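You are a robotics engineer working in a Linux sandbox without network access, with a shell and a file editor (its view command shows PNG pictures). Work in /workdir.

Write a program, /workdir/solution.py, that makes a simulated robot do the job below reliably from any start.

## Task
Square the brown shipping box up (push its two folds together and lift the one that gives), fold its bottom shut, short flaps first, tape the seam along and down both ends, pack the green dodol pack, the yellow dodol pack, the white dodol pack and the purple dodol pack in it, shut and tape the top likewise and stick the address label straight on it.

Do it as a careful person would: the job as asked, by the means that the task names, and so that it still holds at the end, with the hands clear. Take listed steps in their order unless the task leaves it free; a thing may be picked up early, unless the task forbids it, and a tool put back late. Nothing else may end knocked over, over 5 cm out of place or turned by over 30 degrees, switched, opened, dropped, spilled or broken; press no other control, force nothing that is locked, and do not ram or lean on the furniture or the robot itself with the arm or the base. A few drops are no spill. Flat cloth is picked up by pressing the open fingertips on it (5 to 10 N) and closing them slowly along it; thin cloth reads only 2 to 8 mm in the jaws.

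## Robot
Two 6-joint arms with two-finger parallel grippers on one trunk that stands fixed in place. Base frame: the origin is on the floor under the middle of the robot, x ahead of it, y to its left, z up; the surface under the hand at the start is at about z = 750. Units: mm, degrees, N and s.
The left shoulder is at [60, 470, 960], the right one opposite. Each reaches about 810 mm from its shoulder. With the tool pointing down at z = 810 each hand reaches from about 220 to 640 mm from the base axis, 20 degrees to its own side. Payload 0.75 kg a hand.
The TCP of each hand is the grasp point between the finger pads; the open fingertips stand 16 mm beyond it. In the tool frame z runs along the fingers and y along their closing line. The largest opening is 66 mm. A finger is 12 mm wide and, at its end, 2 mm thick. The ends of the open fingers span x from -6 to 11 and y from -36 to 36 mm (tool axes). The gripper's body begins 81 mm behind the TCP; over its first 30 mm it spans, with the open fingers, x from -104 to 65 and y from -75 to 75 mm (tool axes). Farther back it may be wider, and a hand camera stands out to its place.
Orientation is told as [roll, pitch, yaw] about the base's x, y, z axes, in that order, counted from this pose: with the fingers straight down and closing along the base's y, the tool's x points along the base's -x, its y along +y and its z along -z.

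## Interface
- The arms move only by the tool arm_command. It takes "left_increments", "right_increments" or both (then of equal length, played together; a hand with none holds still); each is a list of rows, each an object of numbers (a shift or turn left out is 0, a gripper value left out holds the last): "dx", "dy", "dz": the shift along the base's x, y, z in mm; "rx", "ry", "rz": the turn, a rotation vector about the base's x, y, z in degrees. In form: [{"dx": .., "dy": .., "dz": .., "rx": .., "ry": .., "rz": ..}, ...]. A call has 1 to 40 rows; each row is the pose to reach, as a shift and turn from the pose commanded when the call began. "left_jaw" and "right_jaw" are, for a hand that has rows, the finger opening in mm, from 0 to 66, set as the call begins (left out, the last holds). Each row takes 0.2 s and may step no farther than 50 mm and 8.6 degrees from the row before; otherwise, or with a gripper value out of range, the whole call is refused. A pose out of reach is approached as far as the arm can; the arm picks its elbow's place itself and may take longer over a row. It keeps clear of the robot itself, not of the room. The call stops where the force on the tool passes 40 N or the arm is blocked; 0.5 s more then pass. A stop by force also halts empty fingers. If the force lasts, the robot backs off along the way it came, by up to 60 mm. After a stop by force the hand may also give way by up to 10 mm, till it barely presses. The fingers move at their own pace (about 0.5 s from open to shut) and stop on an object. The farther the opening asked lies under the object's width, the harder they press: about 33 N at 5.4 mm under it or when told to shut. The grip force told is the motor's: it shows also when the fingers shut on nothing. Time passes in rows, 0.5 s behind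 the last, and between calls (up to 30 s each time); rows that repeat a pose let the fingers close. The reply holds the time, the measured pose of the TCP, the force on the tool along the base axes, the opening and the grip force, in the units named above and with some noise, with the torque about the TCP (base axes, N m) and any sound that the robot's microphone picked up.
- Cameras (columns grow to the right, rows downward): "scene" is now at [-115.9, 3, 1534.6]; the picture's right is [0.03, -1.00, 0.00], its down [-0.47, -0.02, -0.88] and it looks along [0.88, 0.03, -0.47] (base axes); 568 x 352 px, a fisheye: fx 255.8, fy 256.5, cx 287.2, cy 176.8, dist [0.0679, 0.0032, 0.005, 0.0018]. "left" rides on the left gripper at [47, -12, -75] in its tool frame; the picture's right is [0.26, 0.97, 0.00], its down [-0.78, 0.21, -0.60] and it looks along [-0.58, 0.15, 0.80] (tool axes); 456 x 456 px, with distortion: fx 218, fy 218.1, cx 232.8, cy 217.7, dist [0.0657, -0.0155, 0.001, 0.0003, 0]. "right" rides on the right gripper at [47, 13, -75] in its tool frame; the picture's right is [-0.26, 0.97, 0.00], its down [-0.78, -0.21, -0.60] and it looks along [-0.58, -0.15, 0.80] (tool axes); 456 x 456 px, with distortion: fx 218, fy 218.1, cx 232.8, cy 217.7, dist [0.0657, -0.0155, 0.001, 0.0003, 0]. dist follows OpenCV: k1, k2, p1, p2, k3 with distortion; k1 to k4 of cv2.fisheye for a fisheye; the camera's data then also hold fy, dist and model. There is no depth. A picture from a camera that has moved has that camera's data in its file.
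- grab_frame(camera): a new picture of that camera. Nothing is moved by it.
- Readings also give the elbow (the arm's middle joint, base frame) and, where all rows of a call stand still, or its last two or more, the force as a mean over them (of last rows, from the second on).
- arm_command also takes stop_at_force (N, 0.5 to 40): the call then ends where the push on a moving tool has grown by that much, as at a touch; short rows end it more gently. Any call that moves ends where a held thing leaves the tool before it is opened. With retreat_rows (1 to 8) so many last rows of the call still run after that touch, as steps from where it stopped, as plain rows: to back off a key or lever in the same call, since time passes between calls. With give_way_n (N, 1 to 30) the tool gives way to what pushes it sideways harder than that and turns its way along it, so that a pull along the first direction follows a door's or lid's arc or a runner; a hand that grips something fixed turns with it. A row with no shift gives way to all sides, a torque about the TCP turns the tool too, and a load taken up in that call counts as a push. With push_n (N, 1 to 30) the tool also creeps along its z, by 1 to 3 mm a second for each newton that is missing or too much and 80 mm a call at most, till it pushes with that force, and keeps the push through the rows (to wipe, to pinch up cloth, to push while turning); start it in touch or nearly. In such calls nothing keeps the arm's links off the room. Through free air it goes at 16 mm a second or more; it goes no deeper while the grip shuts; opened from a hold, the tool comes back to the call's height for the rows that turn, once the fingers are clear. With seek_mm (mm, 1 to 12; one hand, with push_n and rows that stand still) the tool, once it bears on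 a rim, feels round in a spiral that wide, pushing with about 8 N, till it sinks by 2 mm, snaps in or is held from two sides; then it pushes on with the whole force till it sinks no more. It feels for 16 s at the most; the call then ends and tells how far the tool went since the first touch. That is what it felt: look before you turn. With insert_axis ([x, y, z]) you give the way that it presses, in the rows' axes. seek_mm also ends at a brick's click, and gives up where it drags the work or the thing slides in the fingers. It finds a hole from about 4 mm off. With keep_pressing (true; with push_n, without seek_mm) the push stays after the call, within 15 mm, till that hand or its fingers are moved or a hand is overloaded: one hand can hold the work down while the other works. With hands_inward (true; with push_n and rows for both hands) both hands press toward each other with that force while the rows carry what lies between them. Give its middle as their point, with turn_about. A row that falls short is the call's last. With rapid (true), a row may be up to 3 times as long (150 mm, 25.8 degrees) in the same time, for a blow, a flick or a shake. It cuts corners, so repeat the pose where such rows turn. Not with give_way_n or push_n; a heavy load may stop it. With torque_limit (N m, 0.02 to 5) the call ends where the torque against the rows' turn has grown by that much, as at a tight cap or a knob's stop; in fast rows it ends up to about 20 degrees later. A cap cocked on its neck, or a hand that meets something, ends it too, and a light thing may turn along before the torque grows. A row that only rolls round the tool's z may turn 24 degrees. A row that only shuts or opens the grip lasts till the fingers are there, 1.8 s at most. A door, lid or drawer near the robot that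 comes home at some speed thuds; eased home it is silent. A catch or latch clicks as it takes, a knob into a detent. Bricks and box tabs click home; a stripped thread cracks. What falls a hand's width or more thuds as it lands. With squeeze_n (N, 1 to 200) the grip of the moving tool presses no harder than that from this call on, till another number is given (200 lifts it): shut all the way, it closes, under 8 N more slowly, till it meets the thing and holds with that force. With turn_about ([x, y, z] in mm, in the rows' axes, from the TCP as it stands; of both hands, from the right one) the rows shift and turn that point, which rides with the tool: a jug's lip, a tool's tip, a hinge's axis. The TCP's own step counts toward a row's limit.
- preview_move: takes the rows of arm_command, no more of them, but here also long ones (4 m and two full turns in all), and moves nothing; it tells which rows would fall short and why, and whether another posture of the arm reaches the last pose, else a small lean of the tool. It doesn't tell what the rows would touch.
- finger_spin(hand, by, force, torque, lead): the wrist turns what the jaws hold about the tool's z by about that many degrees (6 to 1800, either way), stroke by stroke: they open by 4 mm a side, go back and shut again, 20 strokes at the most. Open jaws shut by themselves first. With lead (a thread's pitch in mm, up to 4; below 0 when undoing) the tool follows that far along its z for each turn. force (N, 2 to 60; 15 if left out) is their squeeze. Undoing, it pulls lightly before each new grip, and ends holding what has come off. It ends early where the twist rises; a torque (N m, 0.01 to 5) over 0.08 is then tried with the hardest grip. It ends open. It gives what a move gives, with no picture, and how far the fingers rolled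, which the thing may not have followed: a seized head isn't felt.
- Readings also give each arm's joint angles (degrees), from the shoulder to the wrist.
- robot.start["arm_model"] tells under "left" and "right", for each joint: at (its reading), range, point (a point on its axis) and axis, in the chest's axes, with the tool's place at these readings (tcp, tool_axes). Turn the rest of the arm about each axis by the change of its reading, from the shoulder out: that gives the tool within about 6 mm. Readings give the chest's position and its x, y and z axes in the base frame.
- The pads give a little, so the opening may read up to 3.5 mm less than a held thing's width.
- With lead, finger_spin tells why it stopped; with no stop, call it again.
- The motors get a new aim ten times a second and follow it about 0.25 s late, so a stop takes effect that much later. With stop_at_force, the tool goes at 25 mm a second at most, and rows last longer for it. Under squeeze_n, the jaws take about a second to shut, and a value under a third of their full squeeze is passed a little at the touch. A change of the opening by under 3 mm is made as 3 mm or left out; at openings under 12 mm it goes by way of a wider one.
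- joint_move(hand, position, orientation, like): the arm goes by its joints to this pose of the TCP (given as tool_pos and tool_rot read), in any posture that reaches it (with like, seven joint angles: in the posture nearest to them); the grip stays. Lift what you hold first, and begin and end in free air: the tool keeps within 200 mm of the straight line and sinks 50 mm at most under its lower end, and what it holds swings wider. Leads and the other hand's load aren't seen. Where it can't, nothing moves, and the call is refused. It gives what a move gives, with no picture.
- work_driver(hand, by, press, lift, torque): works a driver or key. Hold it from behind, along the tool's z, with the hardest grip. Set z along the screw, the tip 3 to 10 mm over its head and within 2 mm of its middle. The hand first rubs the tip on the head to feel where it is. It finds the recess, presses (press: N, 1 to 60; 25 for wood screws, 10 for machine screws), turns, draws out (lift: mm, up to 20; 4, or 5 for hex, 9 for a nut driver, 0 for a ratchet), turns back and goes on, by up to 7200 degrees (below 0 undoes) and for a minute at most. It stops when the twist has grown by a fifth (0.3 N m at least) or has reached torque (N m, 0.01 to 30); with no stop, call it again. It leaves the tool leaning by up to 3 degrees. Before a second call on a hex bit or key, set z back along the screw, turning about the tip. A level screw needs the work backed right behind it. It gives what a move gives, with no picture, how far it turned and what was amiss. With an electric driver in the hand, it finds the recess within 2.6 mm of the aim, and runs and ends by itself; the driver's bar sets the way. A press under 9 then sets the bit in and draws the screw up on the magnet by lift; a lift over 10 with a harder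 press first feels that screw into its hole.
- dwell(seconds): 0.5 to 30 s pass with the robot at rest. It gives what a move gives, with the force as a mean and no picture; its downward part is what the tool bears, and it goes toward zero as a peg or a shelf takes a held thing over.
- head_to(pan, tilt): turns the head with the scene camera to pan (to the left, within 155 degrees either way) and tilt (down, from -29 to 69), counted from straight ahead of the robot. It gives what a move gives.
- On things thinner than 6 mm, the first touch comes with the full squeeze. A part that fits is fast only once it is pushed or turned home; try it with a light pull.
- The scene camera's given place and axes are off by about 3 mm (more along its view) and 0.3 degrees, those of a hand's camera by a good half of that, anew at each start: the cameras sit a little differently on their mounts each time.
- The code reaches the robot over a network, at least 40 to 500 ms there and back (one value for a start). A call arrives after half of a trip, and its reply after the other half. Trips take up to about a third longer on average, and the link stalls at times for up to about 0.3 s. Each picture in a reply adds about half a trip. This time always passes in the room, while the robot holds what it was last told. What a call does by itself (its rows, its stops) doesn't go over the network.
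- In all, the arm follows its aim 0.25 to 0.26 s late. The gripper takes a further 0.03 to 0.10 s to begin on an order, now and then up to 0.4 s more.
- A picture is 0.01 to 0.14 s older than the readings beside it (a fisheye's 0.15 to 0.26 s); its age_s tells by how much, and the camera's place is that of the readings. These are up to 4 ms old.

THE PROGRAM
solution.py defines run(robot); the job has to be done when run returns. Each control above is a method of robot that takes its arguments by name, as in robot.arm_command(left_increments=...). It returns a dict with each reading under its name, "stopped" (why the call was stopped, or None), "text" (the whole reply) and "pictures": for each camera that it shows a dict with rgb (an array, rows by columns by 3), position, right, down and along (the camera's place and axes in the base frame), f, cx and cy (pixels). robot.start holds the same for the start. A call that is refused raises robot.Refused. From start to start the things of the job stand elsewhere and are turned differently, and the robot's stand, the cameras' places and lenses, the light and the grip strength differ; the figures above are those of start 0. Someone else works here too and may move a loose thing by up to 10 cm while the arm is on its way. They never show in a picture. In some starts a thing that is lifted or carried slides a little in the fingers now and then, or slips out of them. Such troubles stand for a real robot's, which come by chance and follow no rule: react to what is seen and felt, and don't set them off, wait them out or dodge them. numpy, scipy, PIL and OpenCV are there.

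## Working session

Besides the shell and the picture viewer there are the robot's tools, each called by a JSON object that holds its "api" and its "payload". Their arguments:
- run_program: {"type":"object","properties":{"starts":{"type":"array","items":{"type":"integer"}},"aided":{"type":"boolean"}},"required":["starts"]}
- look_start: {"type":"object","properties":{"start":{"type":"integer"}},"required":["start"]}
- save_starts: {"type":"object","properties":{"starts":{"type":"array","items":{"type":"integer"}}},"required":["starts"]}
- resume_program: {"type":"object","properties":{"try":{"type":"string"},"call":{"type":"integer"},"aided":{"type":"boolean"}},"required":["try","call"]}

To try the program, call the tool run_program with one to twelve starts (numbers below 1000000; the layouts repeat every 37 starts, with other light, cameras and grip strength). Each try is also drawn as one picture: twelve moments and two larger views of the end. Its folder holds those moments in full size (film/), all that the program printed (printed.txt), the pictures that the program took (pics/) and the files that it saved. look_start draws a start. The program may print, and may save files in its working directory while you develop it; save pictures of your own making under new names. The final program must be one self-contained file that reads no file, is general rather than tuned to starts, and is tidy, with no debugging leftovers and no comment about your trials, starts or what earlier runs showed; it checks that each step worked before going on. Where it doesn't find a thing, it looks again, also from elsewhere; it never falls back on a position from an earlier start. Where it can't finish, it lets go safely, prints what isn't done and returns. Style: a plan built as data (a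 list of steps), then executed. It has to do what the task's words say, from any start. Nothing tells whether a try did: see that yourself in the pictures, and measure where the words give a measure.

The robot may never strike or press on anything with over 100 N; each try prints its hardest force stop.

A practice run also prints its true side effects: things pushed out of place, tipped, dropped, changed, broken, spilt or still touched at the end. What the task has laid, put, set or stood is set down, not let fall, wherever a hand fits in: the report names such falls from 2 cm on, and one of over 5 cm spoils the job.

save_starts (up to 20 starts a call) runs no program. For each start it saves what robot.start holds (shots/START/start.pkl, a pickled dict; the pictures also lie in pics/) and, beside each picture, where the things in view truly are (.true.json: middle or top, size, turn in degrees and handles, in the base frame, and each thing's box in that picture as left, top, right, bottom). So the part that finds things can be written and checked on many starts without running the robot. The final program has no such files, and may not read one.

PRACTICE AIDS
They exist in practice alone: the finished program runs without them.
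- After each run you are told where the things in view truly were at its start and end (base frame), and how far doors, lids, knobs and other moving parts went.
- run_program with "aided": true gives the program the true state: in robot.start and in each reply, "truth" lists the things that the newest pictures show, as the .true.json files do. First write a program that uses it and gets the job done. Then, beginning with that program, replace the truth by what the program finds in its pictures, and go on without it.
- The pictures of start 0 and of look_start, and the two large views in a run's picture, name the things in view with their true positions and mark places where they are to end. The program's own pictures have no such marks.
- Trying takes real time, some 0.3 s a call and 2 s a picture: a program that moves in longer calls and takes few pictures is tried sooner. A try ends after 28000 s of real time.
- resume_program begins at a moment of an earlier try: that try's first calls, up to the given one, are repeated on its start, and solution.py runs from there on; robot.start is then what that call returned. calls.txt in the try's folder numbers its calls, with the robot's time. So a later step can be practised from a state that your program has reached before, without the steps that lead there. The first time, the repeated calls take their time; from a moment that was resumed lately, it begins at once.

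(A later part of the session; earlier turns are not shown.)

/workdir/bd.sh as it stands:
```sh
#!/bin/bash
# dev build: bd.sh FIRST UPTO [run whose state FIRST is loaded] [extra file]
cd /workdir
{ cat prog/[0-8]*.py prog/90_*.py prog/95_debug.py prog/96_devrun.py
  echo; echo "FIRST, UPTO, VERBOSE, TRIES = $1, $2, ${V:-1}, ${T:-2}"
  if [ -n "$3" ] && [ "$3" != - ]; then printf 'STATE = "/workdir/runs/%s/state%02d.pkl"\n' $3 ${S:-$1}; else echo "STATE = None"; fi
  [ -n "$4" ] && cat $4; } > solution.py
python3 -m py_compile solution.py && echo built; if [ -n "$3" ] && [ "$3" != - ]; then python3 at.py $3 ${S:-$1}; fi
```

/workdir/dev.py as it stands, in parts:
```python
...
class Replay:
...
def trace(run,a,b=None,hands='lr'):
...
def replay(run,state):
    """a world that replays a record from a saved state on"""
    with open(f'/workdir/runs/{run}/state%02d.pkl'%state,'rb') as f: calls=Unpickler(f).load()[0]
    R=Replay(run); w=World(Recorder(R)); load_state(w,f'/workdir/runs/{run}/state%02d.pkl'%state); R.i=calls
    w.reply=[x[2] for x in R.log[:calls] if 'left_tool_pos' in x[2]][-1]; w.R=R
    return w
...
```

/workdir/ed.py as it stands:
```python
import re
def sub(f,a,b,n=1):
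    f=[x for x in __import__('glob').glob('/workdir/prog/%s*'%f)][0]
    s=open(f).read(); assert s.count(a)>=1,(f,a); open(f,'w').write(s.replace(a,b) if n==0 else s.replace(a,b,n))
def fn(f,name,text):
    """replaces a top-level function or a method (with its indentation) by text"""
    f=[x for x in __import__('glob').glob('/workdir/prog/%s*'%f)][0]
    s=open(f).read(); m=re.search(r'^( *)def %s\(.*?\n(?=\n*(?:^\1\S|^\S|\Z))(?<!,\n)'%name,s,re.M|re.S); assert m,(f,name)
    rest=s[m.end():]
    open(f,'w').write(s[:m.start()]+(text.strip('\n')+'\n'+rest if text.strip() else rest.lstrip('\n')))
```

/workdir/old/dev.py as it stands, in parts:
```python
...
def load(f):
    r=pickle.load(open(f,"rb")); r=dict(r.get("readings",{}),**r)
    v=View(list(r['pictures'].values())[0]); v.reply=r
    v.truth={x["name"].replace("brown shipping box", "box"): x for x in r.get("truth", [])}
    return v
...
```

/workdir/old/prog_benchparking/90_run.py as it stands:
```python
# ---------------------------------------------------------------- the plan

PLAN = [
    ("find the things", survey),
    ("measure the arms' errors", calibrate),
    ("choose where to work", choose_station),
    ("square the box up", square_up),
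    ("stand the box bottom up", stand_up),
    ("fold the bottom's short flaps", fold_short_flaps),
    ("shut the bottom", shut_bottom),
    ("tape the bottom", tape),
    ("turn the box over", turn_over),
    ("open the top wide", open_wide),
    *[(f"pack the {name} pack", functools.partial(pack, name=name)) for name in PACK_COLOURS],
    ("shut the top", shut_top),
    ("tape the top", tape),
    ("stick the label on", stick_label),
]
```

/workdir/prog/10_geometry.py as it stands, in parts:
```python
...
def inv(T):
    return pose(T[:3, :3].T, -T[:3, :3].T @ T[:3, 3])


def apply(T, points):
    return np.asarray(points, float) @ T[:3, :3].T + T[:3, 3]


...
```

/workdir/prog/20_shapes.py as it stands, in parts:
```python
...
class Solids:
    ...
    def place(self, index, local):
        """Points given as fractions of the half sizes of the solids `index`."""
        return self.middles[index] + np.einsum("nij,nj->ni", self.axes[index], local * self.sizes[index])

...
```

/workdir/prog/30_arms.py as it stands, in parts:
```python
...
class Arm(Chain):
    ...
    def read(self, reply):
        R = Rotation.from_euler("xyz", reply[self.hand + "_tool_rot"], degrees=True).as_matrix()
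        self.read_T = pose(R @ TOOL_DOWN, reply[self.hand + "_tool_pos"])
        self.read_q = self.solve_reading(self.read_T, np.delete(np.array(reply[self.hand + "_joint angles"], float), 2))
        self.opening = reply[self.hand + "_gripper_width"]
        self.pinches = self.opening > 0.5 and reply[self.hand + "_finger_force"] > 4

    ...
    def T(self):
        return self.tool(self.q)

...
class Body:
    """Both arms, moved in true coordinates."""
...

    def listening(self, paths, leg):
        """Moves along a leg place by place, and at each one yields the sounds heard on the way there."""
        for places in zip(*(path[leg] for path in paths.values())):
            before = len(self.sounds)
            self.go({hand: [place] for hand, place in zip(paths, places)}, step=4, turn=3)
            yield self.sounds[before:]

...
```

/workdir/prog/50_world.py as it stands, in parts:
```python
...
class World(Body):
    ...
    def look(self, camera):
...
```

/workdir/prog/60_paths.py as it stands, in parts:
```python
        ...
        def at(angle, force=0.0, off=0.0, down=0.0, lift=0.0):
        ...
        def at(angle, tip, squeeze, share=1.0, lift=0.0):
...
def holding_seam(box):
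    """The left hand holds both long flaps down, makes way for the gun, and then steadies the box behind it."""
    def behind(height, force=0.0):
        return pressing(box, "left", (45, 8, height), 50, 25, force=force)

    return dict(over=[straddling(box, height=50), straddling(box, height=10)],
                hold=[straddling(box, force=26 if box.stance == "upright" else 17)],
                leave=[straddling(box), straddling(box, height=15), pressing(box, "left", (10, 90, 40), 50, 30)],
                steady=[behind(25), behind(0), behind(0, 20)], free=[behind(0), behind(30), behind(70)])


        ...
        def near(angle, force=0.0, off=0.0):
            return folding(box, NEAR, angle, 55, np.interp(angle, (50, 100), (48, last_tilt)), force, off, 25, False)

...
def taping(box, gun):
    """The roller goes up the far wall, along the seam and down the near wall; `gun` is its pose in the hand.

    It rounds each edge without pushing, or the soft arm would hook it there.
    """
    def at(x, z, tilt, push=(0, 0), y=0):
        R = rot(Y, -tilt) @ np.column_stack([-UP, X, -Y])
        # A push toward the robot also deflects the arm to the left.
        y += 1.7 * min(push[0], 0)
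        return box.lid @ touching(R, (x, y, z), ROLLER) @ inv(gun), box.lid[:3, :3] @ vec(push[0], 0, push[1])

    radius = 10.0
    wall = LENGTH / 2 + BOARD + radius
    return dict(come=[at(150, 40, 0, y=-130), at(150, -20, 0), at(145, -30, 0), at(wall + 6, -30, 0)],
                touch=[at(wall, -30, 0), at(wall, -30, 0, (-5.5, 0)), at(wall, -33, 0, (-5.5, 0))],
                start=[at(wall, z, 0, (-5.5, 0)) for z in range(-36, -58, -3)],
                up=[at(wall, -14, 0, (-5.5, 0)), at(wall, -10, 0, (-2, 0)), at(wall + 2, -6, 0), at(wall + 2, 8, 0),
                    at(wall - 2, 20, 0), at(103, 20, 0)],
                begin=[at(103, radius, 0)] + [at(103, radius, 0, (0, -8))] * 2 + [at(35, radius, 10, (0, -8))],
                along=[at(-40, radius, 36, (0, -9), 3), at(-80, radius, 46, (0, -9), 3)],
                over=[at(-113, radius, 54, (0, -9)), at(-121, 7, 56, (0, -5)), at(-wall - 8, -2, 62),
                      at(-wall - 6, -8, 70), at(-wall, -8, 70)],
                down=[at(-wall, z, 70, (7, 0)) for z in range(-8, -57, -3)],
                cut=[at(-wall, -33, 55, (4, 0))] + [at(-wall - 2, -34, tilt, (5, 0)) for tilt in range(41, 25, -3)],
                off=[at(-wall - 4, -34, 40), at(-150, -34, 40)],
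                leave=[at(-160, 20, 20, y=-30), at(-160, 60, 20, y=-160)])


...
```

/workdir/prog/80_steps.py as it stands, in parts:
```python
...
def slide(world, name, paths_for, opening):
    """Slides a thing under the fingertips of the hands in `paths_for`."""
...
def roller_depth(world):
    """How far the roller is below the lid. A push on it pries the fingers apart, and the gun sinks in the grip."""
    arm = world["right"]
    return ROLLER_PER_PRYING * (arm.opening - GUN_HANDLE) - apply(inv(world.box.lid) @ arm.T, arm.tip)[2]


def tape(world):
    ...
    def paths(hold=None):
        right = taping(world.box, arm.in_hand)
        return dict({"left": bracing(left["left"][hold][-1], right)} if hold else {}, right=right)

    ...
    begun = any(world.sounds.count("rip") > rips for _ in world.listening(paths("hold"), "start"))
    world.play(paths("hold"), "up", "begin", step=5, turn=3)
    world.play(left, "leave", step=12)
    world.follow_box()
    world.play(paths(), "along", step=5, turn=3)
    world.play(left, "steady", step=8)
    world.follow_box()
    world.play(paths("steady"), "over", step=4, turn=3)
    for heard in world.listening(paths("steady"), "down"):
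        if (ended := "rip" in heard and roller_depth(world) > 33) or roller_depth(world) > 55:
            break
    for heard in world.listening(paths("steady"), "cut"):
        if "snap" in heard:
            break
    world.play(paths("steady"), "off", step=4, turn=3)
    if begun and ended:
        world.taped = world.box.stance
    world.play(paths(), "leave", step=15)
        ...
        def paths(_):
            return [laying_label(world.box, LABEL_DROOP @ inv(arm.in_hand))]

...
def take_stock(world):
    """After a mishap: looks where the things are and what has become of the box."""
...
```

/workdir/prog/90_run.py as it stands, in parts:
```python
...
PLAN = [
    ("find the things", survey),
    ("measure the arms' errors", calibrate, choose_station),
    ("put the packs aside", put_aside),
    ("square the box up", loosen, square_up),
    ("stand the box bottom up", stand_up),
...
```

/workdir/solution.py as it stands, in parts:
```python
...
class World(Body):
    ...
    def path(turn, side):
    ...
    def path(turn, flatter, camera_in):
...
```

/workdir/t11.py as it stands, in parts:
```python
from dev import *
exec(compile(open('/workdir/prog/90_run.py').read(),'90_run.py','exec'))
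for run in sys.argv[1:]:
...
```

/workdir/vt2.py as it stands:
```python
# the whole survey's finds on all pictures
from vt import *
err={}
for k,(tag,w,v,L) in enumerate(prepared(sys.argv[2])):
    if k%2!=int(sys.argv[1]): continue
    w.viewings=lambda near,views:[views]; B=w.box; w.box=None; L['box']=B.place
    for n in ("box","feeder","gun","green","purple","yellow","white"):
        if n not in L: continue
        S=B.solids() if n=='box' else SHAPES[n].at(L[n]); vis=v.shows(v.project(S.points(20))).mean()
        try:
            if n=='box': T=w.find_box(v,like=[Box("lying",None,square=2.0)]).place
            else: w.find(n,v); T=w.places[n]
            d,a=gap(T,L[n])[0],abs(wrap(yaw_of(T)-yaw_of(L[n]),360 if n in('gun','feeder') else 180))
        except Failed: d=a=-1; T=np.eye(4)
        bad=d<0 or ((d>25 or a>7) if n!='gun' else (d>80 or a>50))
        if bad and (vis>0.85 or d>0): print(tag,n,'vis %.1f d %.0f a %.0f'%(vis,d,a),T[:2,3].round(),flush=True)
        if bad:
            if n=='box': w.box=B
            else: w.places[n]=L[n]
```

```bash
cd /workdir; cat > near.py <<'E'
# near.py run state : replays the taping and prints, for each call of the near leg, commanded and estimated depth
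import warnings; warnings.simplefilter("ignore")
import dev
from dev import *
exec(compile(open('/workdir/prog/90_run.py').read(),'90_run.py','exec'),vars(dev))
run,state=sys.argv[1],int(sys.argv[2])
w=replay(run,state); L=Body.listening
def lis(s,paths,leg):
    print('\n',leg,s.R.i,end=': ')
    for heard in L(s,paths,leg):
        a=s['right']; F=inv(s.box.lid)
        if leg!='start': print('%.0f/%.0f/x%.0f/j%.1f%s'%(-apply(F@a.aim,a.tip)[2],dev.roller_depth(s),apply(F@a.T,a.tip)[0],a.opening,''.join(h[0].upper() for h in heard)),end=' ')
        yield heard
Body.listening=lis
task,*acts=dev.PLAN[state]
for k in range(4):
    try:
        w.attempt=k
        if k: dev.take_stock(w)
        for a in acts: a(w)
        break
    except Failed as e:
        print('\nFAILED',e)
        for c in ('scene','left','right'): w.look(c)
print()
E
python3 near.py 104_start48 6 | grep -v start; python3 near.py 104_start43 6| grep -v start; python3 near.py 104_start48 13| grep -v start
```

```text
 down 232: 8/23/x-102/j22.1R 11/22/x-101/j22.1 14/20/x-101/j21.8 17/29/x-101/j22.1 20/32/x-101/j22.1 23/34/x-101/j22.1 26/37/x-101/j22.1 29/39/x-100/j22.1 32/42/x-101/j22.1 35/46/x-100/j22.1 38/49/x-100/j22.1 41/51/x-100/j22.1 44/54/x-100/j22.1 47/58/x-100/j22.1 
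 cut 246: 33/44/x-101/j22.1 34/43/x-98/j22.1 34/43/x-100/j22.1 34/43/x-101/j22.1 34/42/x-104/j22.1 34/39/x-109/j22.1 34/38/x-113/j22.1 
FAILED the tape was not heard to stick down both ends

 down 327: 8/7/x-100/j21.8 11/1/x-87/j21.8 14/1/x-85/j21.8 17/3/x-84/j21.8 20/7/x-84/j22.1 23/9/x-84/j22.1 26/10/x-83/j22.1 29/14/x-83/j22.4 32/17/x-83/j22.4 35/22/x-83/j22.7 38/26/x-83/j23.0 41/28/x-82/j23.0R 44/34/x-82/j23.4 47/34/x-82/j23.4 50/38/x-82/j23.7 53/43/x-81/j24.0 56/47/x-81/j24.3 
 cut 344: 33/46/x-95/j24.6 34/37/x-89/j24.3 34/36/x-89/j24.3 34/35/x-87/j24.3 34/33/x-87/j24.3R 34/32/x-91/j24.3 34/30/x-95/j24.3 
FAILED the tape was not heard to stick down both ends

 down 419: 8/23/x-102/j22.1 11/23/x-102/j22.1 14/23/x-102/j22.1 17/30/x-102/j22.1R 20/32/x-102/j22.1 23/35/x-102/j22.1 26/38/x-101/j22.1 29/41/x-101/j22.1 32/43/x-102/j22.1 35/46/x-101/j22.1 38/49/x-101/j22.1 41/53/x-101/j22.1R 
 cut 431: 33/41/x-99/j22.1 34/43/x-100/j22.1 34/45/x-101/j22.4S 

 down 269: 8/28/x-106/j23.4R 11/28/x-106/j23.4 14/32/x-106/j23.4 17/34/x-106/j23.4R 
 cut 273: 33/49/x-105/j23.3 34/50/x-101/j23.3 34/50/x-101/j23.3 34/50/x-102/j23.3 34/52/x-102/j23.3S 

 down 626: 8/35/x-112/j24.0R 
 cut 627: 33/55/x-108/j24.0R 34/59/x-109/j24.0S 
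```

```bash
cd /workdir; cat > near2.py <<'E'
import warnings; warnings.simplefilter("ignore")
import sys,glob,os,pickle,re,numpy as np,cv2
import dev
def go(run,state):
    G={'__name__':'sol'}; exec(compile(open(f'runs/{run}/solution.py').read(),'s','exec'),G); G['OFFLINE']=True
    with open(f'runs/{run}/state%02d.pkl'%state,'rb') as f: calls=G['Unpickler'](f).load()[0]
    R=dev.Replay(run); w=G['World'](G['Recorder'](R)); G['load_state'](w,f'runs/{run}/state%02d.pkl'%state); R.i=calls
    w.reply=[x[2] for x in R.log[:calls] if 'left_tool_pos' in x[2]][-1]
    B=G['Body']; L=B.listening; inv,apply=G['inv'],G['apply']
    def lis(s,paths,leg):
        a=s['right']; F=inv(s.box.lid)
        if leg=='down':
            print('\n%s %s@%d grip%.0f before x%.0f z%.0f j%.1f |'%(run[:3]+'_'+run[9:],s.box.stance[0],R.i,s.reply['right_finger_force'],*apply(F@a.T,a.tip)[[0,2]],a.opening),end=' ')
        k=0
        for heard in L(s,paths,leg):
            if leg=='down':
                if k==0 or heard: print('%.0f/%.0f/x%.0f/j%.1f%s'%(-apply(F@a.aim,a.tip)[2],G['roller_depth'](s),apply(F@a.T,a.tip)[0],a.opening,''.join(h[0].upper() for h in heard)),end=' ')
            elif leg=='cut' and heard: print('cut',''.join(h[0].upper() for h in heard),end=' ')
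            k+=1
            yield heard
    B.listening=lis
    task,*acts=G['PLAN'][state]
    for k in range(5):
        try:
            w.attempt=k
            if k: G['take_stock'](w)
            for a in acts: a(w)
            break
        except G['Failed'] as e:
            print('F',end='')
            for c in ('scene','left','right'): w.look(c)
runs=sorted(sum((glob.glob('runs/'+a+'*') for a in sys.argv[2:]),[]))
for run in runs:
    run=run[5:]; st=int(sys.argv[1])
    if os.path.exists(f'runs/{run}/state%02d.pkl'%st):
        try: go(run,st)
        except Exception as e: print(run,'ERR',type(e).__name__,end='')
print()
E
export OMP_NUM_THREADS=1; python3 near2.py 6 102 104 > v/a0.txt & python3 near2.py 13 102 104 > v/a1.txt; wait; cat v/a0.txt v/a1.txt
```

```text
102_38 b@273 grip33 before x-126 z-14 j21.8 | 8/24/x-102/j22.0R 14/24/x-102/j22.0R 32/43/x-101/j22.1R cut S 
102_39 b@319 grip33 before x-125 z-11 j21.8 | 8/19/x-103/j22.1R 29/41/x-103/j22.3R cut S 
102_40 b@253 grip32 before x-126 z-11 j21.7 | 8/21/x-105/j22.4R 26/39/x-104/j22.4R cut S 
102_41 b@273 grip31 before x-125 z-10 j21.8 | 8/19/x-106/j22.1R 26/40/x-104/j22.4R cut S 
102_42 b@235 grip33 before x-125 z-13 j21.7 | 8/21/x-101/j22.0R 17/25/x-100/j22.0R 35/44/x-100/j22.0R cut S 
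104_43 b@269 grip22 before x-126 z-10 j21.8 | 8/28/x-106/j23.4R 17/34/x-106/j23.4R cut S F
104_45 b@324 grip33 before x-126 z-11 j21.9 | 8/22/x-102/j22.2R 26/39/x-102/j22.2R cut S 
104_46 b@230 grip26 before x-128 z-13 j21.8 | 8/22/x-102/j22.2R 23/37/x-100/j22.4R 
104_47 b@244 grip33 before x-127 z-10 j21.8 | 8/19/x-105/j22.1R 29/40/x-103/j22.3R cut S 
104_48 b@232 grip33 before x-130 z-13 j21.8 | 8/23/x-102/j22.1R F
104_48 b@327 grip33 before x-129 z-5 j21.8 | 8/7/x-100/j21.8 41/28/x-82/j23.0R cut R F
104_48 b@419 grip33 before x-131 z-15 j21.8 | 8/23/x-102/j22.1 17/30/x-102/j22.1R 41/53/x-101/j22.1R cut S 
104_49 b@242 grip34 before x-127 z-9 j21.7 | 8/23/x-103/j22.8R 20/37/x-103/j23.1R cut S F

102_38 u@480 grip32 before x-127 z-15 j21.8 | 8/29/x-105/j23.2R 17/40/x-106/j23.2R cut S 
102_39 u@519 grip32 before x-127 z-11 j21.8 | 8/26/x-106/j23.0R 20/38/x-106/j23.0R cut S 
102_40 u@462 grip33 before x-125 z-11 j21.9 | 8/25/x-111/j22.8R 26/44/x-110/j22.8R cut S 
102_41 u@475 grip31 before x-126 z-11 j21.8 | 8/35/x-110/j23.8R cut R cut S 
102_42 u@435 grip33 before x-127 z-12 j21.7 | 8/26/x-105/j23.2R 23/40/x-105/j23.2R cut S 
104_43 u@466 grip23 before x-122 z-9 j21.8 | 8/26/x-104/j23.5R 17/38/x-104/j23.4R cut S 
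104_45 u@532 grip33 before x-128 z-13 j21.7 | 8/33/x-107/j23.4R 17/39/x-107/j23.4R cut S 
104_46 u@430 grip26 before x-124 z-12 j21.8 | 8/28/x-105/j23.0R 17/36/x-106/j23.0R cut S 
104_47 u@448 grip33 before x-124 z-7 j21.8 | 8/23/x-111/j22.8R 26/41/x-111/j22.8R cut S 
104_48 u@626 grip33 before x-130 z-10 j21.8 | 8/35/x-112/j24.0R cut R cut S 
104_49 u@458 grip34 before x-123 z-9 j21.7 | 8/23/x-106/j22.8R 20/37/x-106/j22.8R cut S 
```

```bash
cd /workdir; python3 - <<'E'
s=open('near2.py').read()
s=s.replace("k=0\n","k=0; l0=apply(F,s['left'].T[:3,3]); b0=s.box.place\n").replace("            k+=1\n","            k+=1\n            if leg=='down' and (k==1 or heard): print('L',(apply(F,s['left'].T[:3,3])-l0).round()[:2],end=' ')\n")
s=s.replace("            break\n","            print('box moved',apply(inv(w.B0),w.box.place[:3,3]).round()[:2],end=''); break\n").replace("        a=s['right']; F=inv(s.box.lid)\n","        a=s['right']; F=inv(s.box.lid); s.B0=s.box.place\n")
open('near2.py','w').write(s)
E
export OMP_NUM_THREADS=1; python3 near2.py 6 104 > v/a0.txt & python3 near2.py 13 104 > v/a1.txt; wait; cat v/a0.txt v/a1.txt | sed 's/before.*| //'
```

```text
104_43 b@269 grip22 8/28/x-106/j23.4R L [ -8. -14.] 17/34/x-106/j23.4R L [ -9. -14.] cut S box moved [ 2. -4.]F
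104_45 b@324 grip33 8/22/x-102/j22.2R L [ -7. -13.] 26/39/x-102/j22.2R L [ -8. -14.] cut S box moved [17. -3.]
104_46 b@230 grip26 8/22/x-102/j22.2R L [ -8. -13.] 23/37/x-100/j22.4R L [ -9. -14.] box moved [18. -3.]
104_47 b@244 grip33 8/19/x-105/j22.1R L [ -9. -16.] 29/40/x-103/j22.3R L [-10. -16.] cut S box moved [11. -3.]
104_48 b@232 grip33 8/23/x-102/j22.1R L [ -8. -15.] F
104_48 b@327 grip33 8/7/x-100/j21.8 L [ -7. -13.] 41/28/x-82/j23.0R L [ -8. -13.] cut R F
104_48 b@419 grip33 8/23/x-102/j22.1 L [ -9. -14.] 17/30/x-102/j22.1R L [-10. -14.] 41/53/x-101/j22.1R L [-10. -14.] cut S box moved [22. -7.]
104_49 b@242 grip34 8/23/x-103/j22.8R L [ -8. -14.] 20/37/x-103/j23.1R L [ -8. -14.] cut S Fbox moved [ 7. -3.]

104_43 u@466 grip23 8/26/x-104/j23.5R L [ -7. -14.] 17/38/x-104/j23.4R L [ -7. -14.] cut S box moved [ 4. -2.]
104_45 u@532 grip33 8/33/x-107/j23.4R L [-10. -14.] 17/39/x-107/j23.4R L [-11. -15.] cut S box moved [ 3. -1.]
104_46 u@430 grip26 8/28/x-105/j23.0R L [ -8. -14.] 17/36/x-106/j23.0R L [ -9. -14.] cut S box moved [ 7. -1.]
104_47 u@448 grip33 8/23/x-111/j22.8R L [ -9. -15.] 26/41/x-111/j22.8R L [-10. -15.] cut S box moved [-1. -0.]
104_48 u@626 grip33 8/35/x-112/j24.0R L [ -9. -14.] cut R cut S box moved [-5. -1.]
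104_49 u@458 grip34 8/23/x-106/j22.8R L [ -8. -13.] 20/37/x-106/j22.8R L [ -8. -13.] cut S box moved [ 4. -1.]
```

```bash
cd /workdir; python3 -c "
from dev import *
trace('104_start48',226,235)
trace('104_start43',266,271)
trace('104_start46',228,232)
trace('104_start48',608,612)
trace('104_start48',624,628)
"
```

```text
226 arm_c t684 l [429  40 989] F[-6  3  1] j65.9 | r [ 234   36 1106] F[  1 -10  -2] j21.8 heard: rip, rip, rip, rip, rip
227 arm_c t687 l [429  40 989] F[-5  4  1] j65.9 | r [ 200   52 1096] F[  1 -12  -2] j21.8 heard: rip, rip
228 arm_c t692 l [425 -47 944] F[-7  6 13] j65.9 | r [ 200   53 1097] F[ 0 -8  0] j21.8
229 pic scene
230 pic right
231 arm_c t700 l [424 -48 944] F[-2  3 13] j65.9 | r [ 106   97 1020] F[-7 16 -6] j21.8 heard: rip
232 arm_c t702 l [410 -57 944] F[ 1  0 14] j65.9 | r [ 136   94 1019] F[-7  9 -8] j22.1 heard: rip
233 arm_c t702 l [410 -57 944] F[ 0  1 14] j65.9 | r [ 136   94 1020] F[-7 11 -4] j22.1
234 arm_c t703 l [410 -57 944] F[ 0  0 15] j65.9 | r [ 137   94 1020] F[-7  3  0] j21.8
266 pic scene
267 pic right
268 arm_c t915 l [418 -54 948] F[ 1 -1 17] j65.8 | r [ 108   79 1010] F[-6 18 -6] j21.8 heard: rip
269 arm_c t917 l [404 -62 948] F[ 0  0 17] j65.8 | r [ 130   77 1011] F[-8  9 -8] j23.4 heard: rip
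270 arm_c t918 l [404 -62 948] F[ 0  0 16] j65.8 | r [ 130   77 1012] F[-10  14  -4] j23.4
228 pic right
229 arm_c t747 l [420 -53 946] F[ 1  0 16] j65.4 | r [ 113   85 1016] F[-8 20 -6] j21.8 heard: rip, rip
230 arm_c t748 l [408 -61 946] F[ 5 -6 17] j65.4 | r [ 141   82 1017] F[-8 15 -7] j22.2 heard: rip
231 arm_c t749 l [407 -61 946] F[ 5 -5 18] j65.4 | r [ 142   82 1018] F[-8 13 -4] j22.1
608 pic scene
609 pic right
610 arm_c t1734 l [350 -25 867] F[-4 10 22] j65.9 | r [ 518 -102  999] F[14  8 -5] j21.8
611 arm_c t1735 l [348 -21 867] F[  2 -14  11] j65.6 | r [ 498  -95 1000] F[15  2 -2] j22.4 heard: rip
624 pic right
625 arm_c t1778 l [417 -40 865] F[ 0  0 16] j65.9 | r [ 96 105 940] F[-8 15 -8] j21.8 heard: rip, rip
626 arm_c t1779 l [403 -49 864] F[ 0  0 17] j65.9 | r [118 103 940] F[-14  17  -9] j24.0 heard: rip
627 arm_c t1782 l [406 -46 865] F[-2  2 16] j65.9 | r [147  87 955] F[-4 15 -9] j24.0 heard: rip
```

```bash
cd /workdir; cat > e.py <<'E'
from ed import *
sub('60','''and then steadies the box behind it."""''','''and then steadies the box behind it.

    It keeps beside the tape, on which its fingertips would slide.
    """''')
sub('60','(45, 8, height), 50, 25','(45, 46, height), 50, 25')
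sub('60','''                      at(-wall - 6, -8, 70), at(-wall, -8, 70)],
''','''                      at(-wall - 6, -8, 70)],
                sink=[at(-wall, z, 70) for z in range(-8, -21, -3)],
''')
sub('30','''    def listening(self, paths, leg):''','''    def listening(self, paths, leg, first=0):''')
sub('30','''zip(*(path[leg] for path in paths.values()))''','''zip(*(path[leg][first:] for path in paths.values()))''')
sub('80','''    for heard in world.listening(paths("steady"), "down"):
''','''    for sunk, _ in enumerate(world.listening(paths("steady"), "sink")):
        if roller_depth(world) > 16:
            break
    for heard in world.listening(paths("steady"), "down", sunk):
''')
E
python3 e.py; python3 dry.py 0 23 36; V=0 T=8 ./bd.sh 0 16
```

```text
0 st 385,-40 l:g l:y l:w l:p R 422,-262,-73>405,-220,-73 sq 390,-172,-73 label left -20 -1 t1228 cpu8
23 st 370,-45 l:g l:y l:w l:p R 472,-350,-113>390,-180,-113 sq 390,-180,-113 label right 35 +1 t1252 cpu7
36 st 355,-65 l:g l:y l:w l:p R 482,-318,-105>420,-280,-105 LR 420,-280,-105>420,-280,-90 sq 420,-230,-90 R 355,-65,-26>375,-165,-26 label left -20 -1 t1300 cpu9
built
```

{"api": "run_program", "payload": {"starts": [51,52,53,54,55,56,57,58,59,60,81,87]}}

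```text
start 51: the program ran to its end; ended at 3042 s after 962 calls; force stops 1, the hardest at 40 N; side effects: order soursop is still touched; order ginger is still touched; order coconut is still touched; order yam is still touched; picture: runs/109_start51/film.png
truly, at the start (base frame, mm): green dodol pack middle [397.0, 142.0, 768.0], turned 112.0 degrees; brown shipping box inside top [486.0, -153.0, 833.0], turned -112.0 degrees; yellow dodol pack middle [388.0, 28.0, 768.0], turned 52.0 degrees; white dodol pack middle [498.0, 152.0, 768.0], turned -127.0 degrees; purple dodol pack middle [524.0, 14.0, 768.0], turned 6.0 degrees; address label middle [657.0, 94.0, 825.0], turned -76.0 degrees; brown shipping box front bottom flap middle [442.0, -136.0, 752.0], turned to 0.0 degrees (shut 90.0, open 0.0); brown shipping box back bottom flap middle [382.0, -284.0, 761.0], turned to 0.0 degrees (shut 90.0, open 0.0); brown shipping box left bottom flap middle [457.0, -109.0, 758.0], turned to 0.0 degrees (shut 90.0, open 0.0); brown shipping box left wall middle [536.0, -141.0, 758.0], turned to 2.0 degrees (shut 90.0, open 0.0); brown shipping box back wall middle [465.0, -317.0, 761.0], turned to 178.0 degrees (shut 90.0, open 0.0); brown shipping box left top flap middle [615.0, -172.0, 758.0], turned to 0.0 degrees (shut 90.0, open 0.0); brown shipping box front top flap middle [607.0, -202.0, 752.0], turned to 0.0 degrees (shut 90.0, open 0.0); brown shipping box back top flap middle [547.0, -350.0, 761.0], turned to 0.0 degrees (shut 90.0, open 0.0)
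truly, at the end (base frame, mm): brown shipping box middle [365.0, -128.0, 879.0], turned -21.0 degrees; green dodol pack middle [57.0, 82.0, 851.0], turned 90.0 degrees; brown shipping box inside top [395.0, -52.0, 921.0], turned -21.0 degrees; yellow dodol pack middle [-43.0, 86.0, 851.0], turned -90.0 degrees; white dodol pack middle [58.0, 214.0, 851.0], turned 89.0 degrees; purple dodol pack middle [-40.0, 216.0, 851.0], turned -90.0 degrees; address label middle [657.0, 94.0, 825.0], turned -76.0 degrees
truly, parts that move: brown shipping box front bottom flap turns from 90 (shut) to 0 (open) degrees: 0 at the start, -2.3 to 90.3 on the way, 90 at the end; brown shipping box back bottom flap turns from 90 (shut) to 0 (open) degrees: 0 at the start, -2.1 to 90.3 on the way, 90.3 at the end; brown shipping box left bottom flap turns from 90 (shut) to 0 (open) degrees: 0 at the start, -0.1 to 145 on the way, 90 at the end; brown shipping box left wall turns from 90 (shut) to 0 (open) degrees: 2 at the start, 2 to 135 on the way, 87.6 at the end; brown shipping box back wall turns from 90 (shut) to 0 (open) degrees: 178 at the start, 45 to 178 on the way, 92.4 at the end; brown shipping box left top flap turns from 90 (shut) to 0 (open) degrees: 0 at the start, -0.8 to 0 on the way, -0.5 at the end; brown shipping box front top flap turns from 90 (shut) to 0 (open) degrees: 0 at the start, -1.5 to 10.7 on the way, 0.8 at the end; brown shipping box back top flap turns from 90 (shut) to 0 (open) degrees: 0 at the start, -2.9 to 2.1 on the way, 1.5 at the end
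FAILED 2@72 a move was stopped: row 7 (left hand): the held thing left the tool put_aside take_pack 
    box l 500 -241 -112 sq 2 [0 0 0 0]
FAILED 2@91 a move was stopped: row 5 (left hand): the held thing left the tool put_aside put_pack 
    box l 501 -241 -112 sq 2 [0 0 0 0]
2@151 ; FAILED 3@192 a move was stopped: row 8 (right hand): at 40 N  square_up play 
    box l 407 -221 -105 sq 2 [0 0 0 0]
3@233 ; [d18]FAILED 6@344 the tape was not heard to stick down both ends check_tape rrrrrrrrrrrrrrrrS
    box b 400 -63 -19 sq 94 [90 90 90 90]
[d23]FAILED 6@431 the tape was not heard to stick down both ends check_tape rrrrrrrrrrrrrrrrS
    box b 399 -59 -17 sq 94 [90 90 90 90]
[d21]FAILED 6@519 the tape was not heard to stick down both ends check_tape rrrrrrrrrrrrrrrrS
    box b 402 -53 -20 sq 94 [90 90 90 90]
[d23]FAILED 6@607 the tape was not heard to stick down both ends check_tape rrrrrrrrrrrrrrrrS
    box b 401 -54 -19 sq 94 [90 90 90 90]
[d23]FAILED 6@693 the tape was not heard to stick down both ends check_tape rrrrrrrrrrrrrrrrS
    box b 397 -56 -18 sq 94 [90 90 90 90]
[d20]FAILED 6@783 the tape was not heard to stick down both ends check_tape rrrrrrrrrrrrrrrrS
    box b 395 -57 -18 sq 94 [90 90 90 90]
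[d22]FAILED 6@870 the tape was not heard to stick down both ends check_tape rrrrrrrrrrrrrrrrS
    box b 403 -55 -17 sq 94 [90 90 90 90]
[d19]FAILED 6@959 the tape was not heard to stick down both ends check_tape rrrrrrrrrrrrrrrrS
    box b 400 -51 -21 sq 94 [90 90 90 90]

start 52: the program ran to its end; ended at 1560 s after 507 calls; force stops 0; side effects: none; picture: runs/109_start52/film.png
truly, at the start (base frame, mm): green dodol pack middle [331.0, 198.0, 768.0], turned 13.0 degrees; brown shipping box inside top [443.0, -98.0, 833.0], turned -82.0 degrees; yellow dodol pack middle [312.0, 88.0, 768.0], turned 13.0 degrees; white dodol pack middle [480.0, 191.0, 768.0], turned -143.0 degrees; purple dodol pack middle [454.0, 89.0, 768.0], turned -29.0 degrees; address label middle [616.0, 117.0, 825.0], turned -74.0 degrees; brown shipping box left bottom flap middle [396.0, -75.0, 758.0], turned to 0.0 degrees (shut 90.0, open 0.0); brown shipping box front bottom flap middle [397.0, -105.0, 752.0], turned to 0.0 degrees (shut 90.0, open 0.0); brown shipping box left wall middle [480.0, -62.0, 758.0], turned to 2.0 degrees (shut 90.0, open 0.0); brown shipping box back bottom flap middle [420.0, -263.0, 761.0], turned to 0.0 degrees (shut 90.0, open 0.0); brown shipping box back wall middle [508.0, -250.0, 761.0], turned to 178.0 degrees (shut 90.0, open 0.0); brown shipping box left top flap middle [564.0, -50.0, 758.0], turned to 0.0 degrees (shut 90.0, open 0.0); brown shipping box front top flap middle [573.0, -79.0, 752.0], turned to 0.0 degrees (shut 90.0, open 0.0); brown shipping box back top flap middle [596.0, -237.0, 761.0], turned to 0.0 degrees (shut 90.0, open 0.0)
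truly, at the end (base frame, mm): brown shipping box middle [414.0, 35.0, 800.0], turned -25.0 degrees; address label middle [395.0, -7.0, 850.0], turned -116.0 degrees; red tape gun middle [521.0, -487.0, 779.0], turned 20.0 degrees
truly, parts that move: brown shipping box left bottom flap turns from 90 (shut) to 0 (open) degrees: 0 at the start, 0 to 146.5 on the way, 89.7 at the end; brown shipping box front bottom flap turns from 90 (shut) to 0 (open) degrees: 0 at the start, -2.3 to 90.3 on the way, 90 at the end; brown shipping box left wall turns from 90 (shut) to 0 (open) degrees: 2 at the start, 2 to 135 on the way, 88.4 at the end; brown shipping box back bottom flap turns from 90 (shut) to 0 (open) degrees: 0 at the start, -2 to 90.3 on the way, 90 at the end; brown shipping box back wall turns from 90 (shut) to 0 (open) degrees: 178 at the start, 45 to 178 on the way, 91.6 at the end; brown shipping box left top flap turns from 90 (shut) to 0 (open) degrees: 0 at the start, 0 to 99.8 on the way, 90 at the end; brown shipping box front top flap turns from 90 (shut) to 0 (open) degrees: 0 at the start, -31.6 to 90.7 on the way, 90.3 at the end; brown shipping box back top flap turns from 90 (shut) to 0 (open) degrees: 0 at the start, -35 to 90.3 on the way, 90.2 at the end
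[d29][d40]6@264 rrrrrrrrrrrrrrrrrS; [d29][d41]13@461 rrrrrrrrrrrrrrrrrS; 15@507 ;

start 53: the program ran to its end; ended at 1528 s after 545 calls; force stops 1, the hardest at 40 N; side effects: none; picture: runs/109_start53/film.png
truly, at the start (base frame, mm): brown shipping box middle [490.0, -77.0, 752.0], turned -95.0 degrees; green dodol pack middle [387.0, 149.0, 768.0], turned 138.0 degrees; brown shipping box inside top [448.0, -74.0, 833.0], turned -95.0 degrees; yellow dodol pack middle [331.0, 26.0, 768.0], turned -101.0 degrees; white dodol pack middle [515.0, 188.0, 768.0], turned 14.0 degrees; purple dodol pack middle [498.0, 98.0, 768.0], turned 6.0 degrees; address label middle [636.0, 155.0, 825.0], turned -106.0 degrees; brown shipping box left bottom flap middle [408.0, -40.0, 758.0], turned to 0.0 degrees (shut 90.0, open 0.0); brown shipping box left wall middle [493.0, -47.0, 758.0], turned to 2.0 degrees (shut 90.0, open 0.0); brown shipping box front bottom flap middle [402.0, -70.0, 752.0], turned to 0.0 degrees (shut 90.0, open 0.0); label feeder middle [672.0, 144.0, 787.0], turned -106.0 degrees; brown shipping box back bottom flap middle [388.0, -229.0, 761.0], turned to 0.0 degrees (shut 90.0, open 0.0); brown shipping box left top flap middle [577.0, -54.0, 758.0], turned to 0.0 degrees (shut 90.0, open 0.0); brown shipping box back wall middle [477.0, -237.0, 761.0], turned to 178.0 degrees (shut 90.0, open 0.0); brown shipping box front top flap middle [579.0, -85.0, 752.0], turned to 0.0 degrees (shut 90.0, open 0.0)
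truly, at the end (base frame, mm): brown shipping box middle [424.0, 35.0, 800.0], turned -25.0 degrees; address label middle [408.0, -7.0, 850.0], turned -116.0 degrees
truly, parts that move: brown shipping box left bottom flap turns from 90 (shut) to 0 (open) degrees: 0 at the start, 0 to 145.1 on the way, 89.7 at the end; brown shipping box left wall turns from 90 (shut) to 0 (open) degrees: 2 at the start, 2 to 135 on the way, 88 at the end; brown shipping box front bottom flap turns from 90 (shut) to 0 (open) degrees: 0 at the start, -2.4 to 90.3 on the way, 90 at the end; brown shipping box back bottom flap turns from 90 (shut) to 0 (open) degrees: 0 at the start, -5.5 to 90.3 on the way, 90 at the end; brown shipping box left top flap turns from 90 (shut) to 0 (open) degrees: 0 at the start, 0 to 99.8 on the way, 89.9 at the end; brown shipping box back wall turns from 90 (shut) to 0 (open) degrees: 178 at the start, 45 to 178 on the way, 92 at the end; brown shipping box front top flap turns from 90 (shut) to 0 (open) degrees: 0 at the start, -32.1 to 90.6 on the way, 90.2 at the end; brown shipping box back top flap turns from 90 (shut) to 0 (open) degrees: 0 at the start, -36 to 90.3 on the way, 90.2 at the end
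FAILED 3@136 a move was stopped: row 11 (right hand): at 40 N  loosen play 
    box l 452 -99 -94 sq 2 [0 0 0 0]
3@184 ; [d19][d24][d41]6@300 rrrrrrrrrrrrrrrrrrS; [d27][d40]13@503 rrrrrrrrrrrrrrrrrS; 15@545 ;

start 54: the program ran to its end; ended at 1449 s after 513 calls; force stops 0; side effects: none; picture: runs/109_start54/film.png
truly, at the start (base frame, mm): brown shipping box middle [440.0, -48.0, 752.0], turned -90.0 degrees; green dodol pack middle [330.0, 242.0, 768.0], turned -3.0 degrees; brown shipping box inside top [398.0, -48.0, 833.0], turned -90.0 degrees; yellow dodol pack middle [316.0, 149.0, 768.0], turned -81.0 degrees; white dodol pack middle [472.0, 262.0, 768.0], turned -142.0 degrees; purple dodol pack middle [474.0, 147.0, 768.0], turned -30.0 degrees; address label middle [563.0, 207.0, 825.0], turned -90.0 degrees; brown shipping box left bottom flap middle [355.0, -17.0, 758.0], turned to 0.0 degrees (shut 90.0, open 0.0); brown shipping box front bottom flap middle [351.0, -48.0, 752.0], turned to 0.0 degrees (shut 90.0, open 0.0); brown shipping box left wall middle [440.0, -17.0, 758.0], turned to 2.0 degrees (shut 90.0, open 0.0); brown shipping box back bottom flap middle [351.0, -207.0, 761.0], turned to 0.0 degrees (shut 90.0, open 0.0); brown shipping box left top flap middle [525.0, -17.0, 758.0], turned to 0.0 degrees (shut 90.0, open 0.0); brown shipping box front top flap middle [529.0, -48.0, 752.0], turned to 0.0 degrees (shut 90.0, open 0.0); brown shipping box back wall middle [440.0, -207.0, 761.0], turned to 178.0 degrees (shut 90.0, open 0.0); brown shipping box back top flap middle [529.0, -207.0, 761.0], turned to 0.0 degrees (shut 90.0, open 0.0); label feeder middle [601.0, 208.0, 787.0], turned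 -90.0 degrees
truly, at the end (base frame, mm): brown shipping box middle [419.0, 35.0, 800.0], turned -24.0 degrees; address label middle [399.0, -8.0, 850.0], turned -114.0 degrees; red tape gun middle [476.0, -444.0, 779.0], turned 19.0 degrees
truly, parts that move: brown shipping box left bottom flap turns from 90 (shut) to 0 (open) degrees: 0 at the start, 0 to 147 on the way, 89.7 at the end; brown shipping box front bottom flap turns from 90 (shut) to 0 (open) degrees: 0 at the start, -2.3 to 90.3 on the way, 90 at the end; brown shipping box left wall turns from 90 (shut) to 0 (open) degrees: 2 at the start, 2 to 135 on the way, 87.6 at the end; brown shipping box back bottom flap turns from 90 (shut) to 0 (open) degrees: 0 at the start, -2 to 90.3 on the way, 90 at the end; brown shipping box left top flap turns from 90 (shut) to 0 (open) degrees: 0 at the start, 0 to 99.7 on the way, 89.9 at the end; brown shipping box front top flap turns from 90 (shut) to 0 (open) degrees: 0 at the start, -35.2 to 90.5 on the way, 90.2 at the end; brown shipping box back wall turns from 90 (shut) to 0 (open) degrees: 178 at the start, 45 to 178 on the way, 92.4 at the end; brown shipping box back top flap turns from 90 (shut) to 0 (open) degrees: 0 at the start, -34.7 to 90.3 on the way, 90.2 at the end
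[83 p moved][d20][d36]6@268 rrrrrrrrrrrrrrrrrS; [d26][d28][d40]13@470 rSrSrrrrrrrrrrrrrrrrSrS; 15@513 ;

start 55: the program ran to its end; ended at 1545 s after 532 calls; force stops 0; side effects: none; picture: runs/109_start55/film.png
truly, at the start (base frame, mm): green dodol pack middle [380.0, 142.0, 768.0], turned -3.0 degrees; brown shipping box inside top [484.0, -136.0, 833.0], turned -114.0 degrees; yellow dodol pack middle [391.0, 72.0, 768.0], turned -178.0 degrees; white dodol pack middle [498.0, 142.0, 768.0], turned 3.0 degrees; purple dodol pack middle [498.0, 48.0, 768.0], turned 6.0 degrees; address label middle [613.0, 107.0, 825.0], turned -90.0 degrees; brown shipping box back bottom flap middle [377.0, -263.0, 761.0], turned to 0.0 degrees (shut 90.0, open 0.0); brown shipping box right bottom flap middle [368.0, -292.0, 755.0], turned to -0.0 degrees (shut 90.0, open 0.0); brown shipping box front bottom flap middle [441.0, -117.0, 752.0], turned to 0.0 degrees (shut 90.0, open 0.0); brown shipping box left bottom flap middle [457.0, -91.0, 758.0], turned to 0.0 degrees (shut 90.0, open 0.0); brown shipping box back wall middle [458.0, -299.0, 761.0], turned to 178.0 degrees (shut 90.0, open 0.0); brown shipping box left wall middle [535.0, -125.0, 758.0], turned to 2.0 degrees (shut 90.0, open 0.0); brown shipping box back top flap middle [539.0, -335.0, 761.0], turned to 0.0 degrees (shut 90.0, open 0.0); brown shipping box left top flap middle [612.0, -160.0, 758.0], turned to 0.0 degrees (shut 90.0, open 0.0); brown shipping box front top flap middle [604.0, -189.0, 752.0], turned to 0.0 degrees (shut 90.0, open 0.0)
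truly, at the end (base frame, mm): brown shipping box middle [422.0, 28.0, 800.0], turned -27.0 degrees; address label middle [404.0, -13.0, 850.0], turned -117.0 degrees; red tape gun middle [521.0, -547.0, 779.0], turned 10.0 degrees
truly, parts that move: brown shipping box back bottom flap turns from 90 (shut) to 0 (open) degrees: 0 at the start, -2 to 90.3 on the way, 90 at the end; brown shipping box right bottom flap turns from 90 (shut) to 0 (open) degrees: -0 at the start, -0.1 to 148.2 on the way, 89.7 at the end; brown shipping box front bottom flap turns from 90 (shut) to 0 (open) degrees: 0 at the start, -2.2 to 90.3 on the way, 90 at the end; brown shipping box left bottom flap turns from 90 (shut) to 0 (open) degrees: 0 at the start, 0 to 146.4 on the way, 89.7 at the end; brown shipping box back wall turns from 90 (shut) to 0 (open) degrees: 178 at the start, 45 to 178 on the way, 92.4 at the end; brown shipping box left wall turns from 90 (shut) to 0 (open) degrees: 2 at the start, 2 to 135 on the way, 87.6 at the end; brown shipping box back top flap turns from 90 (shut) to 0 (open) degrees: 0 at the start, -37.2 to 90.3 on the way, 90.2 at the end; brown shipping box left top flap turns from 90 (shut) to 0 (open) degrees: 0 at the start, 0 to 98.9 on the way, 89.9 at the end
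[53 w moved][d20][d24][d40]6@283 rrrrrrrrrrrrrrrrrrS; [370 w moved][d27][d37]13@485 rrrrrrrrrrrrrrrrrS; 15@532 ;

start 56: the program ran to its end; ended at 1573 s after 537 calls; force stops 0; side effects: none; picture: runs/109_start56/film.png
truly, at the start (base frame, mm): brown shipping box middle [448.0, -110.0, 752.0], turned -72.0 degrees; green dodol pack middle [579.0, 98.0, 768.0], turned -106.0 degrees; brown shipping box inside top [408.0, -123.0, 833.0], turned -72.0 degrees; yellow dodol pack middle [356.0, 136.0, 768.0], turned 172.0 degrees; white dodol pack middle [512.0, 193.0, 768.0], turned 3.0 degrees; purple dodol pack middle [493.0, 93.0, 768.0], turned -104.0 degrees; address label middle [669.0, 146.0, 825.0], turned -102.0 degrees; brown shipping box left bottom flap middle [358.0, -108.0, 758.0], turned to 0.0 degrees (shut 90.0, open 0.0); brown shipping box front bottom flap middle [363.0, -138.0, 752.0], turned to 0.0 degrees (shut 90.0, open 0.0); brown shipping box left wall middle [438.0, -81.0, 758.0], turned to 2.0 degrees (shut 90.0, open 0.0); brown shipping box back bottom flap middle [413.0, -290.0, 761.0], turned to 0.0 degrees (shut 90.0, open 0.0); brown shipping box left top flap middle [519.0, -55.0, 758.0], turned to 0.0 degrees (shut 90.0, open 0.0); brown shipping box front top flap middle [532.0, -82.0, 752.0], turned to 0.0 degrees (shut 90.0, open 0.0); brown shipping box back wall middle [498.0, -262.0, 761.0], turned to 178.0 degrees (shut 90.0, open 0.0); brown shipping box back top flap middle [582.0, -234.0, 761.0], turned to 0.0 degrees (shut 90.0, open 0.0); label feeder middle [706.0, 137.0, 787.0], turned -102.0 degrees
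truly, at the end (base frame, mm): brown shipping box middle [418.0, 31.0, 800.0], turned -26.0 degrees; address label middle [398.0, -12.0, 850.0], turned -115.0 degrees; red tape gun middle [515.0, -505.0, 779.0], turned -17.0 degrees
truly, parts that move: brown shipping box left bottom flap turns from 90 (shut) to 0 (open) degrees: 0 at the start, 0 to 146.8 on the way, 89.7 at the end; brown shipping box front bottom flap turns from 90 (shut) to 0 (open) degrees: 0 at the start, -2.2 to 90.3 on the way, 90 at the end; brown shipping box left wall turns from 90 (shut) to 0 (open) degrees: 2 at the start, 2 to 135 on the way, 87.6 at the end; brown shipping box back bottom flap turns from 90 (shut) to 0 (open) degrees: 0 at the start, -2.1 to 90.3 on the way, 90 at the end; brown shipping box left top flap turns from 90 (shut) to 0 (open) degrees: 0 at the start, 0 to 99.5 on the way, 89.9 at the end; brown shipping box front top flap turns from 90 (shut) to 0 (open) degrees: 0 at the start, -32.1 to 90.3 on the way, 90.2 at the end; brown shipping box back wall turns from 90 (shut) to 0 (open) degrees: 178 at the start, 45 to 178 on the way, 92.4 at the end; brown shipping box back top flap turns from 90 (shut) to 0 (open) degrees: 0 at the start, -35.7 to 90.3 on the way, 90.2 at the end
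[d19][d39]6@283 rrrrrrrrrrrrrrrrrS; [d27][d40]13@495 rrrrrrrrrrrrrrrrrS; 15@537 ;

start 57: the program ran to its end; ended at 1783 s after 573 calls; force stops 0; side effects: none; picture: runs/109_start57/film.png
truly, at the start (base frame, mm): brown shipping box middle [432.0, -9.0, 752.0], turned -85.0 degrees; green dodol pack middle [311.0, 299.0, 768.0], turned 112.0 degrees; brown shipping box inside top [390.0, -13.0, 833.0], turned -85.0 degrees; yellow dodol pack middle [347.0, 173.0, 768.0], turned 86.0 degrees; white dodol pack middle [416.0, 288.0, 768.0], turned -13.0 degrees; purple dodol pack middle [472.0, 182.0, 768.0], turned -49.0 degrees; address label middle [576.0, 194.0, 825.0], turned -87.0 degrees; brown shipping box left bottom flap middle [344.0, 14.0, 758.0], turned to 0.0 degrees (shut 90.0, open 0.0); brown shipping box front bottom flap middle [343.0, -16.0, 752.0], turned to 0.0 degrees (shut 90.0, open 0.0); brown shipping box left wall middle [429.0, 21.0, 758.0], turned to 2.0 degrees (shut 90.0, open 0.0); brown shipping box back bottom flap middle [356.0, -176.0, 761.0], turned to 0.0 degrees (shut 90.0, open 0.0); brown shipping box back wall middle [444.0, -169.0, 761.0], turned to 178.0 degrees (shut 90.0, open 0.0); brown shipping box left top flap middle [514.0, 27.0, 758.0], turned to 0.0 degrees (shut 90.0, open 0.0); brown shipping box front top flap middle [520.0, -2.0, 752.0], turned to 0.0 degrees (shut 90.0, open 0.0); brown shipping box back top flap middle [533.0, -162.0, 761.0], turned to 0.0 degrees (shut 90.0, open 0.0); label feeder middle [614.0, 195.0, 787.0], turned -87.0 degrees
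truly, at the end (base frame, mm): brown shipping box middle [426.0, 27.0, 800.0], turned -25.0 degrees; address label middle [406.0, -12.0, 850.0], turned -114.0 degrees; dodol bar middle [388.0, -672.0, 769.0], turned -87.0 degrees; dodol bar middle [322.0, -672.0, 769.0], turned -90.0 degrees; small plastic board middle [355.0, -672.0, 754.0], turned -90.0 degrees
truly, parts that move: brown shipping box left bottom flap turns from 90 (shut) to 0 (open) degrees: 0 at the start, 0 to 145.7 on the way, 89.7 at the end; brown shipping box front bottom flap turns from 90 (shut) to 0 (open) degrees: 0 at the start, -2.4 to 90.3 on the way, 90 at the end; brown shipping box left wall turns from 90 (shut) to 0 (open) degrees: 2 at the start, 2 to 135 on the way, 89.3 at the end; brown shipping box back bottom flap turns from 90 (shut) to 0 (open) degrees: 0 at the start, -5 to 90.3 on the way, 90 at the end; brown shipping box back wall turns from 90 (shut) to 0 (open) degrees: 178 at the start, 45 to 178 on the way, 90.7 at the end; brown shipping box left top flap turns from 90 (shut) to 0 (open) degrees: 0 at the start, 0 to 99.9 on the way, 90 at the end; brown shipping box front top flap turns from 90 (shut) to 0 (open) degrees: 0 at the start, -30.8 to 90.8 on the way, 90.3 at the end; brown shipping box back top flap turns from 90 (shut) to 0 (open) degrees: 0 at the start, -35.4 to 90.3 on the way, 90.1 at the end
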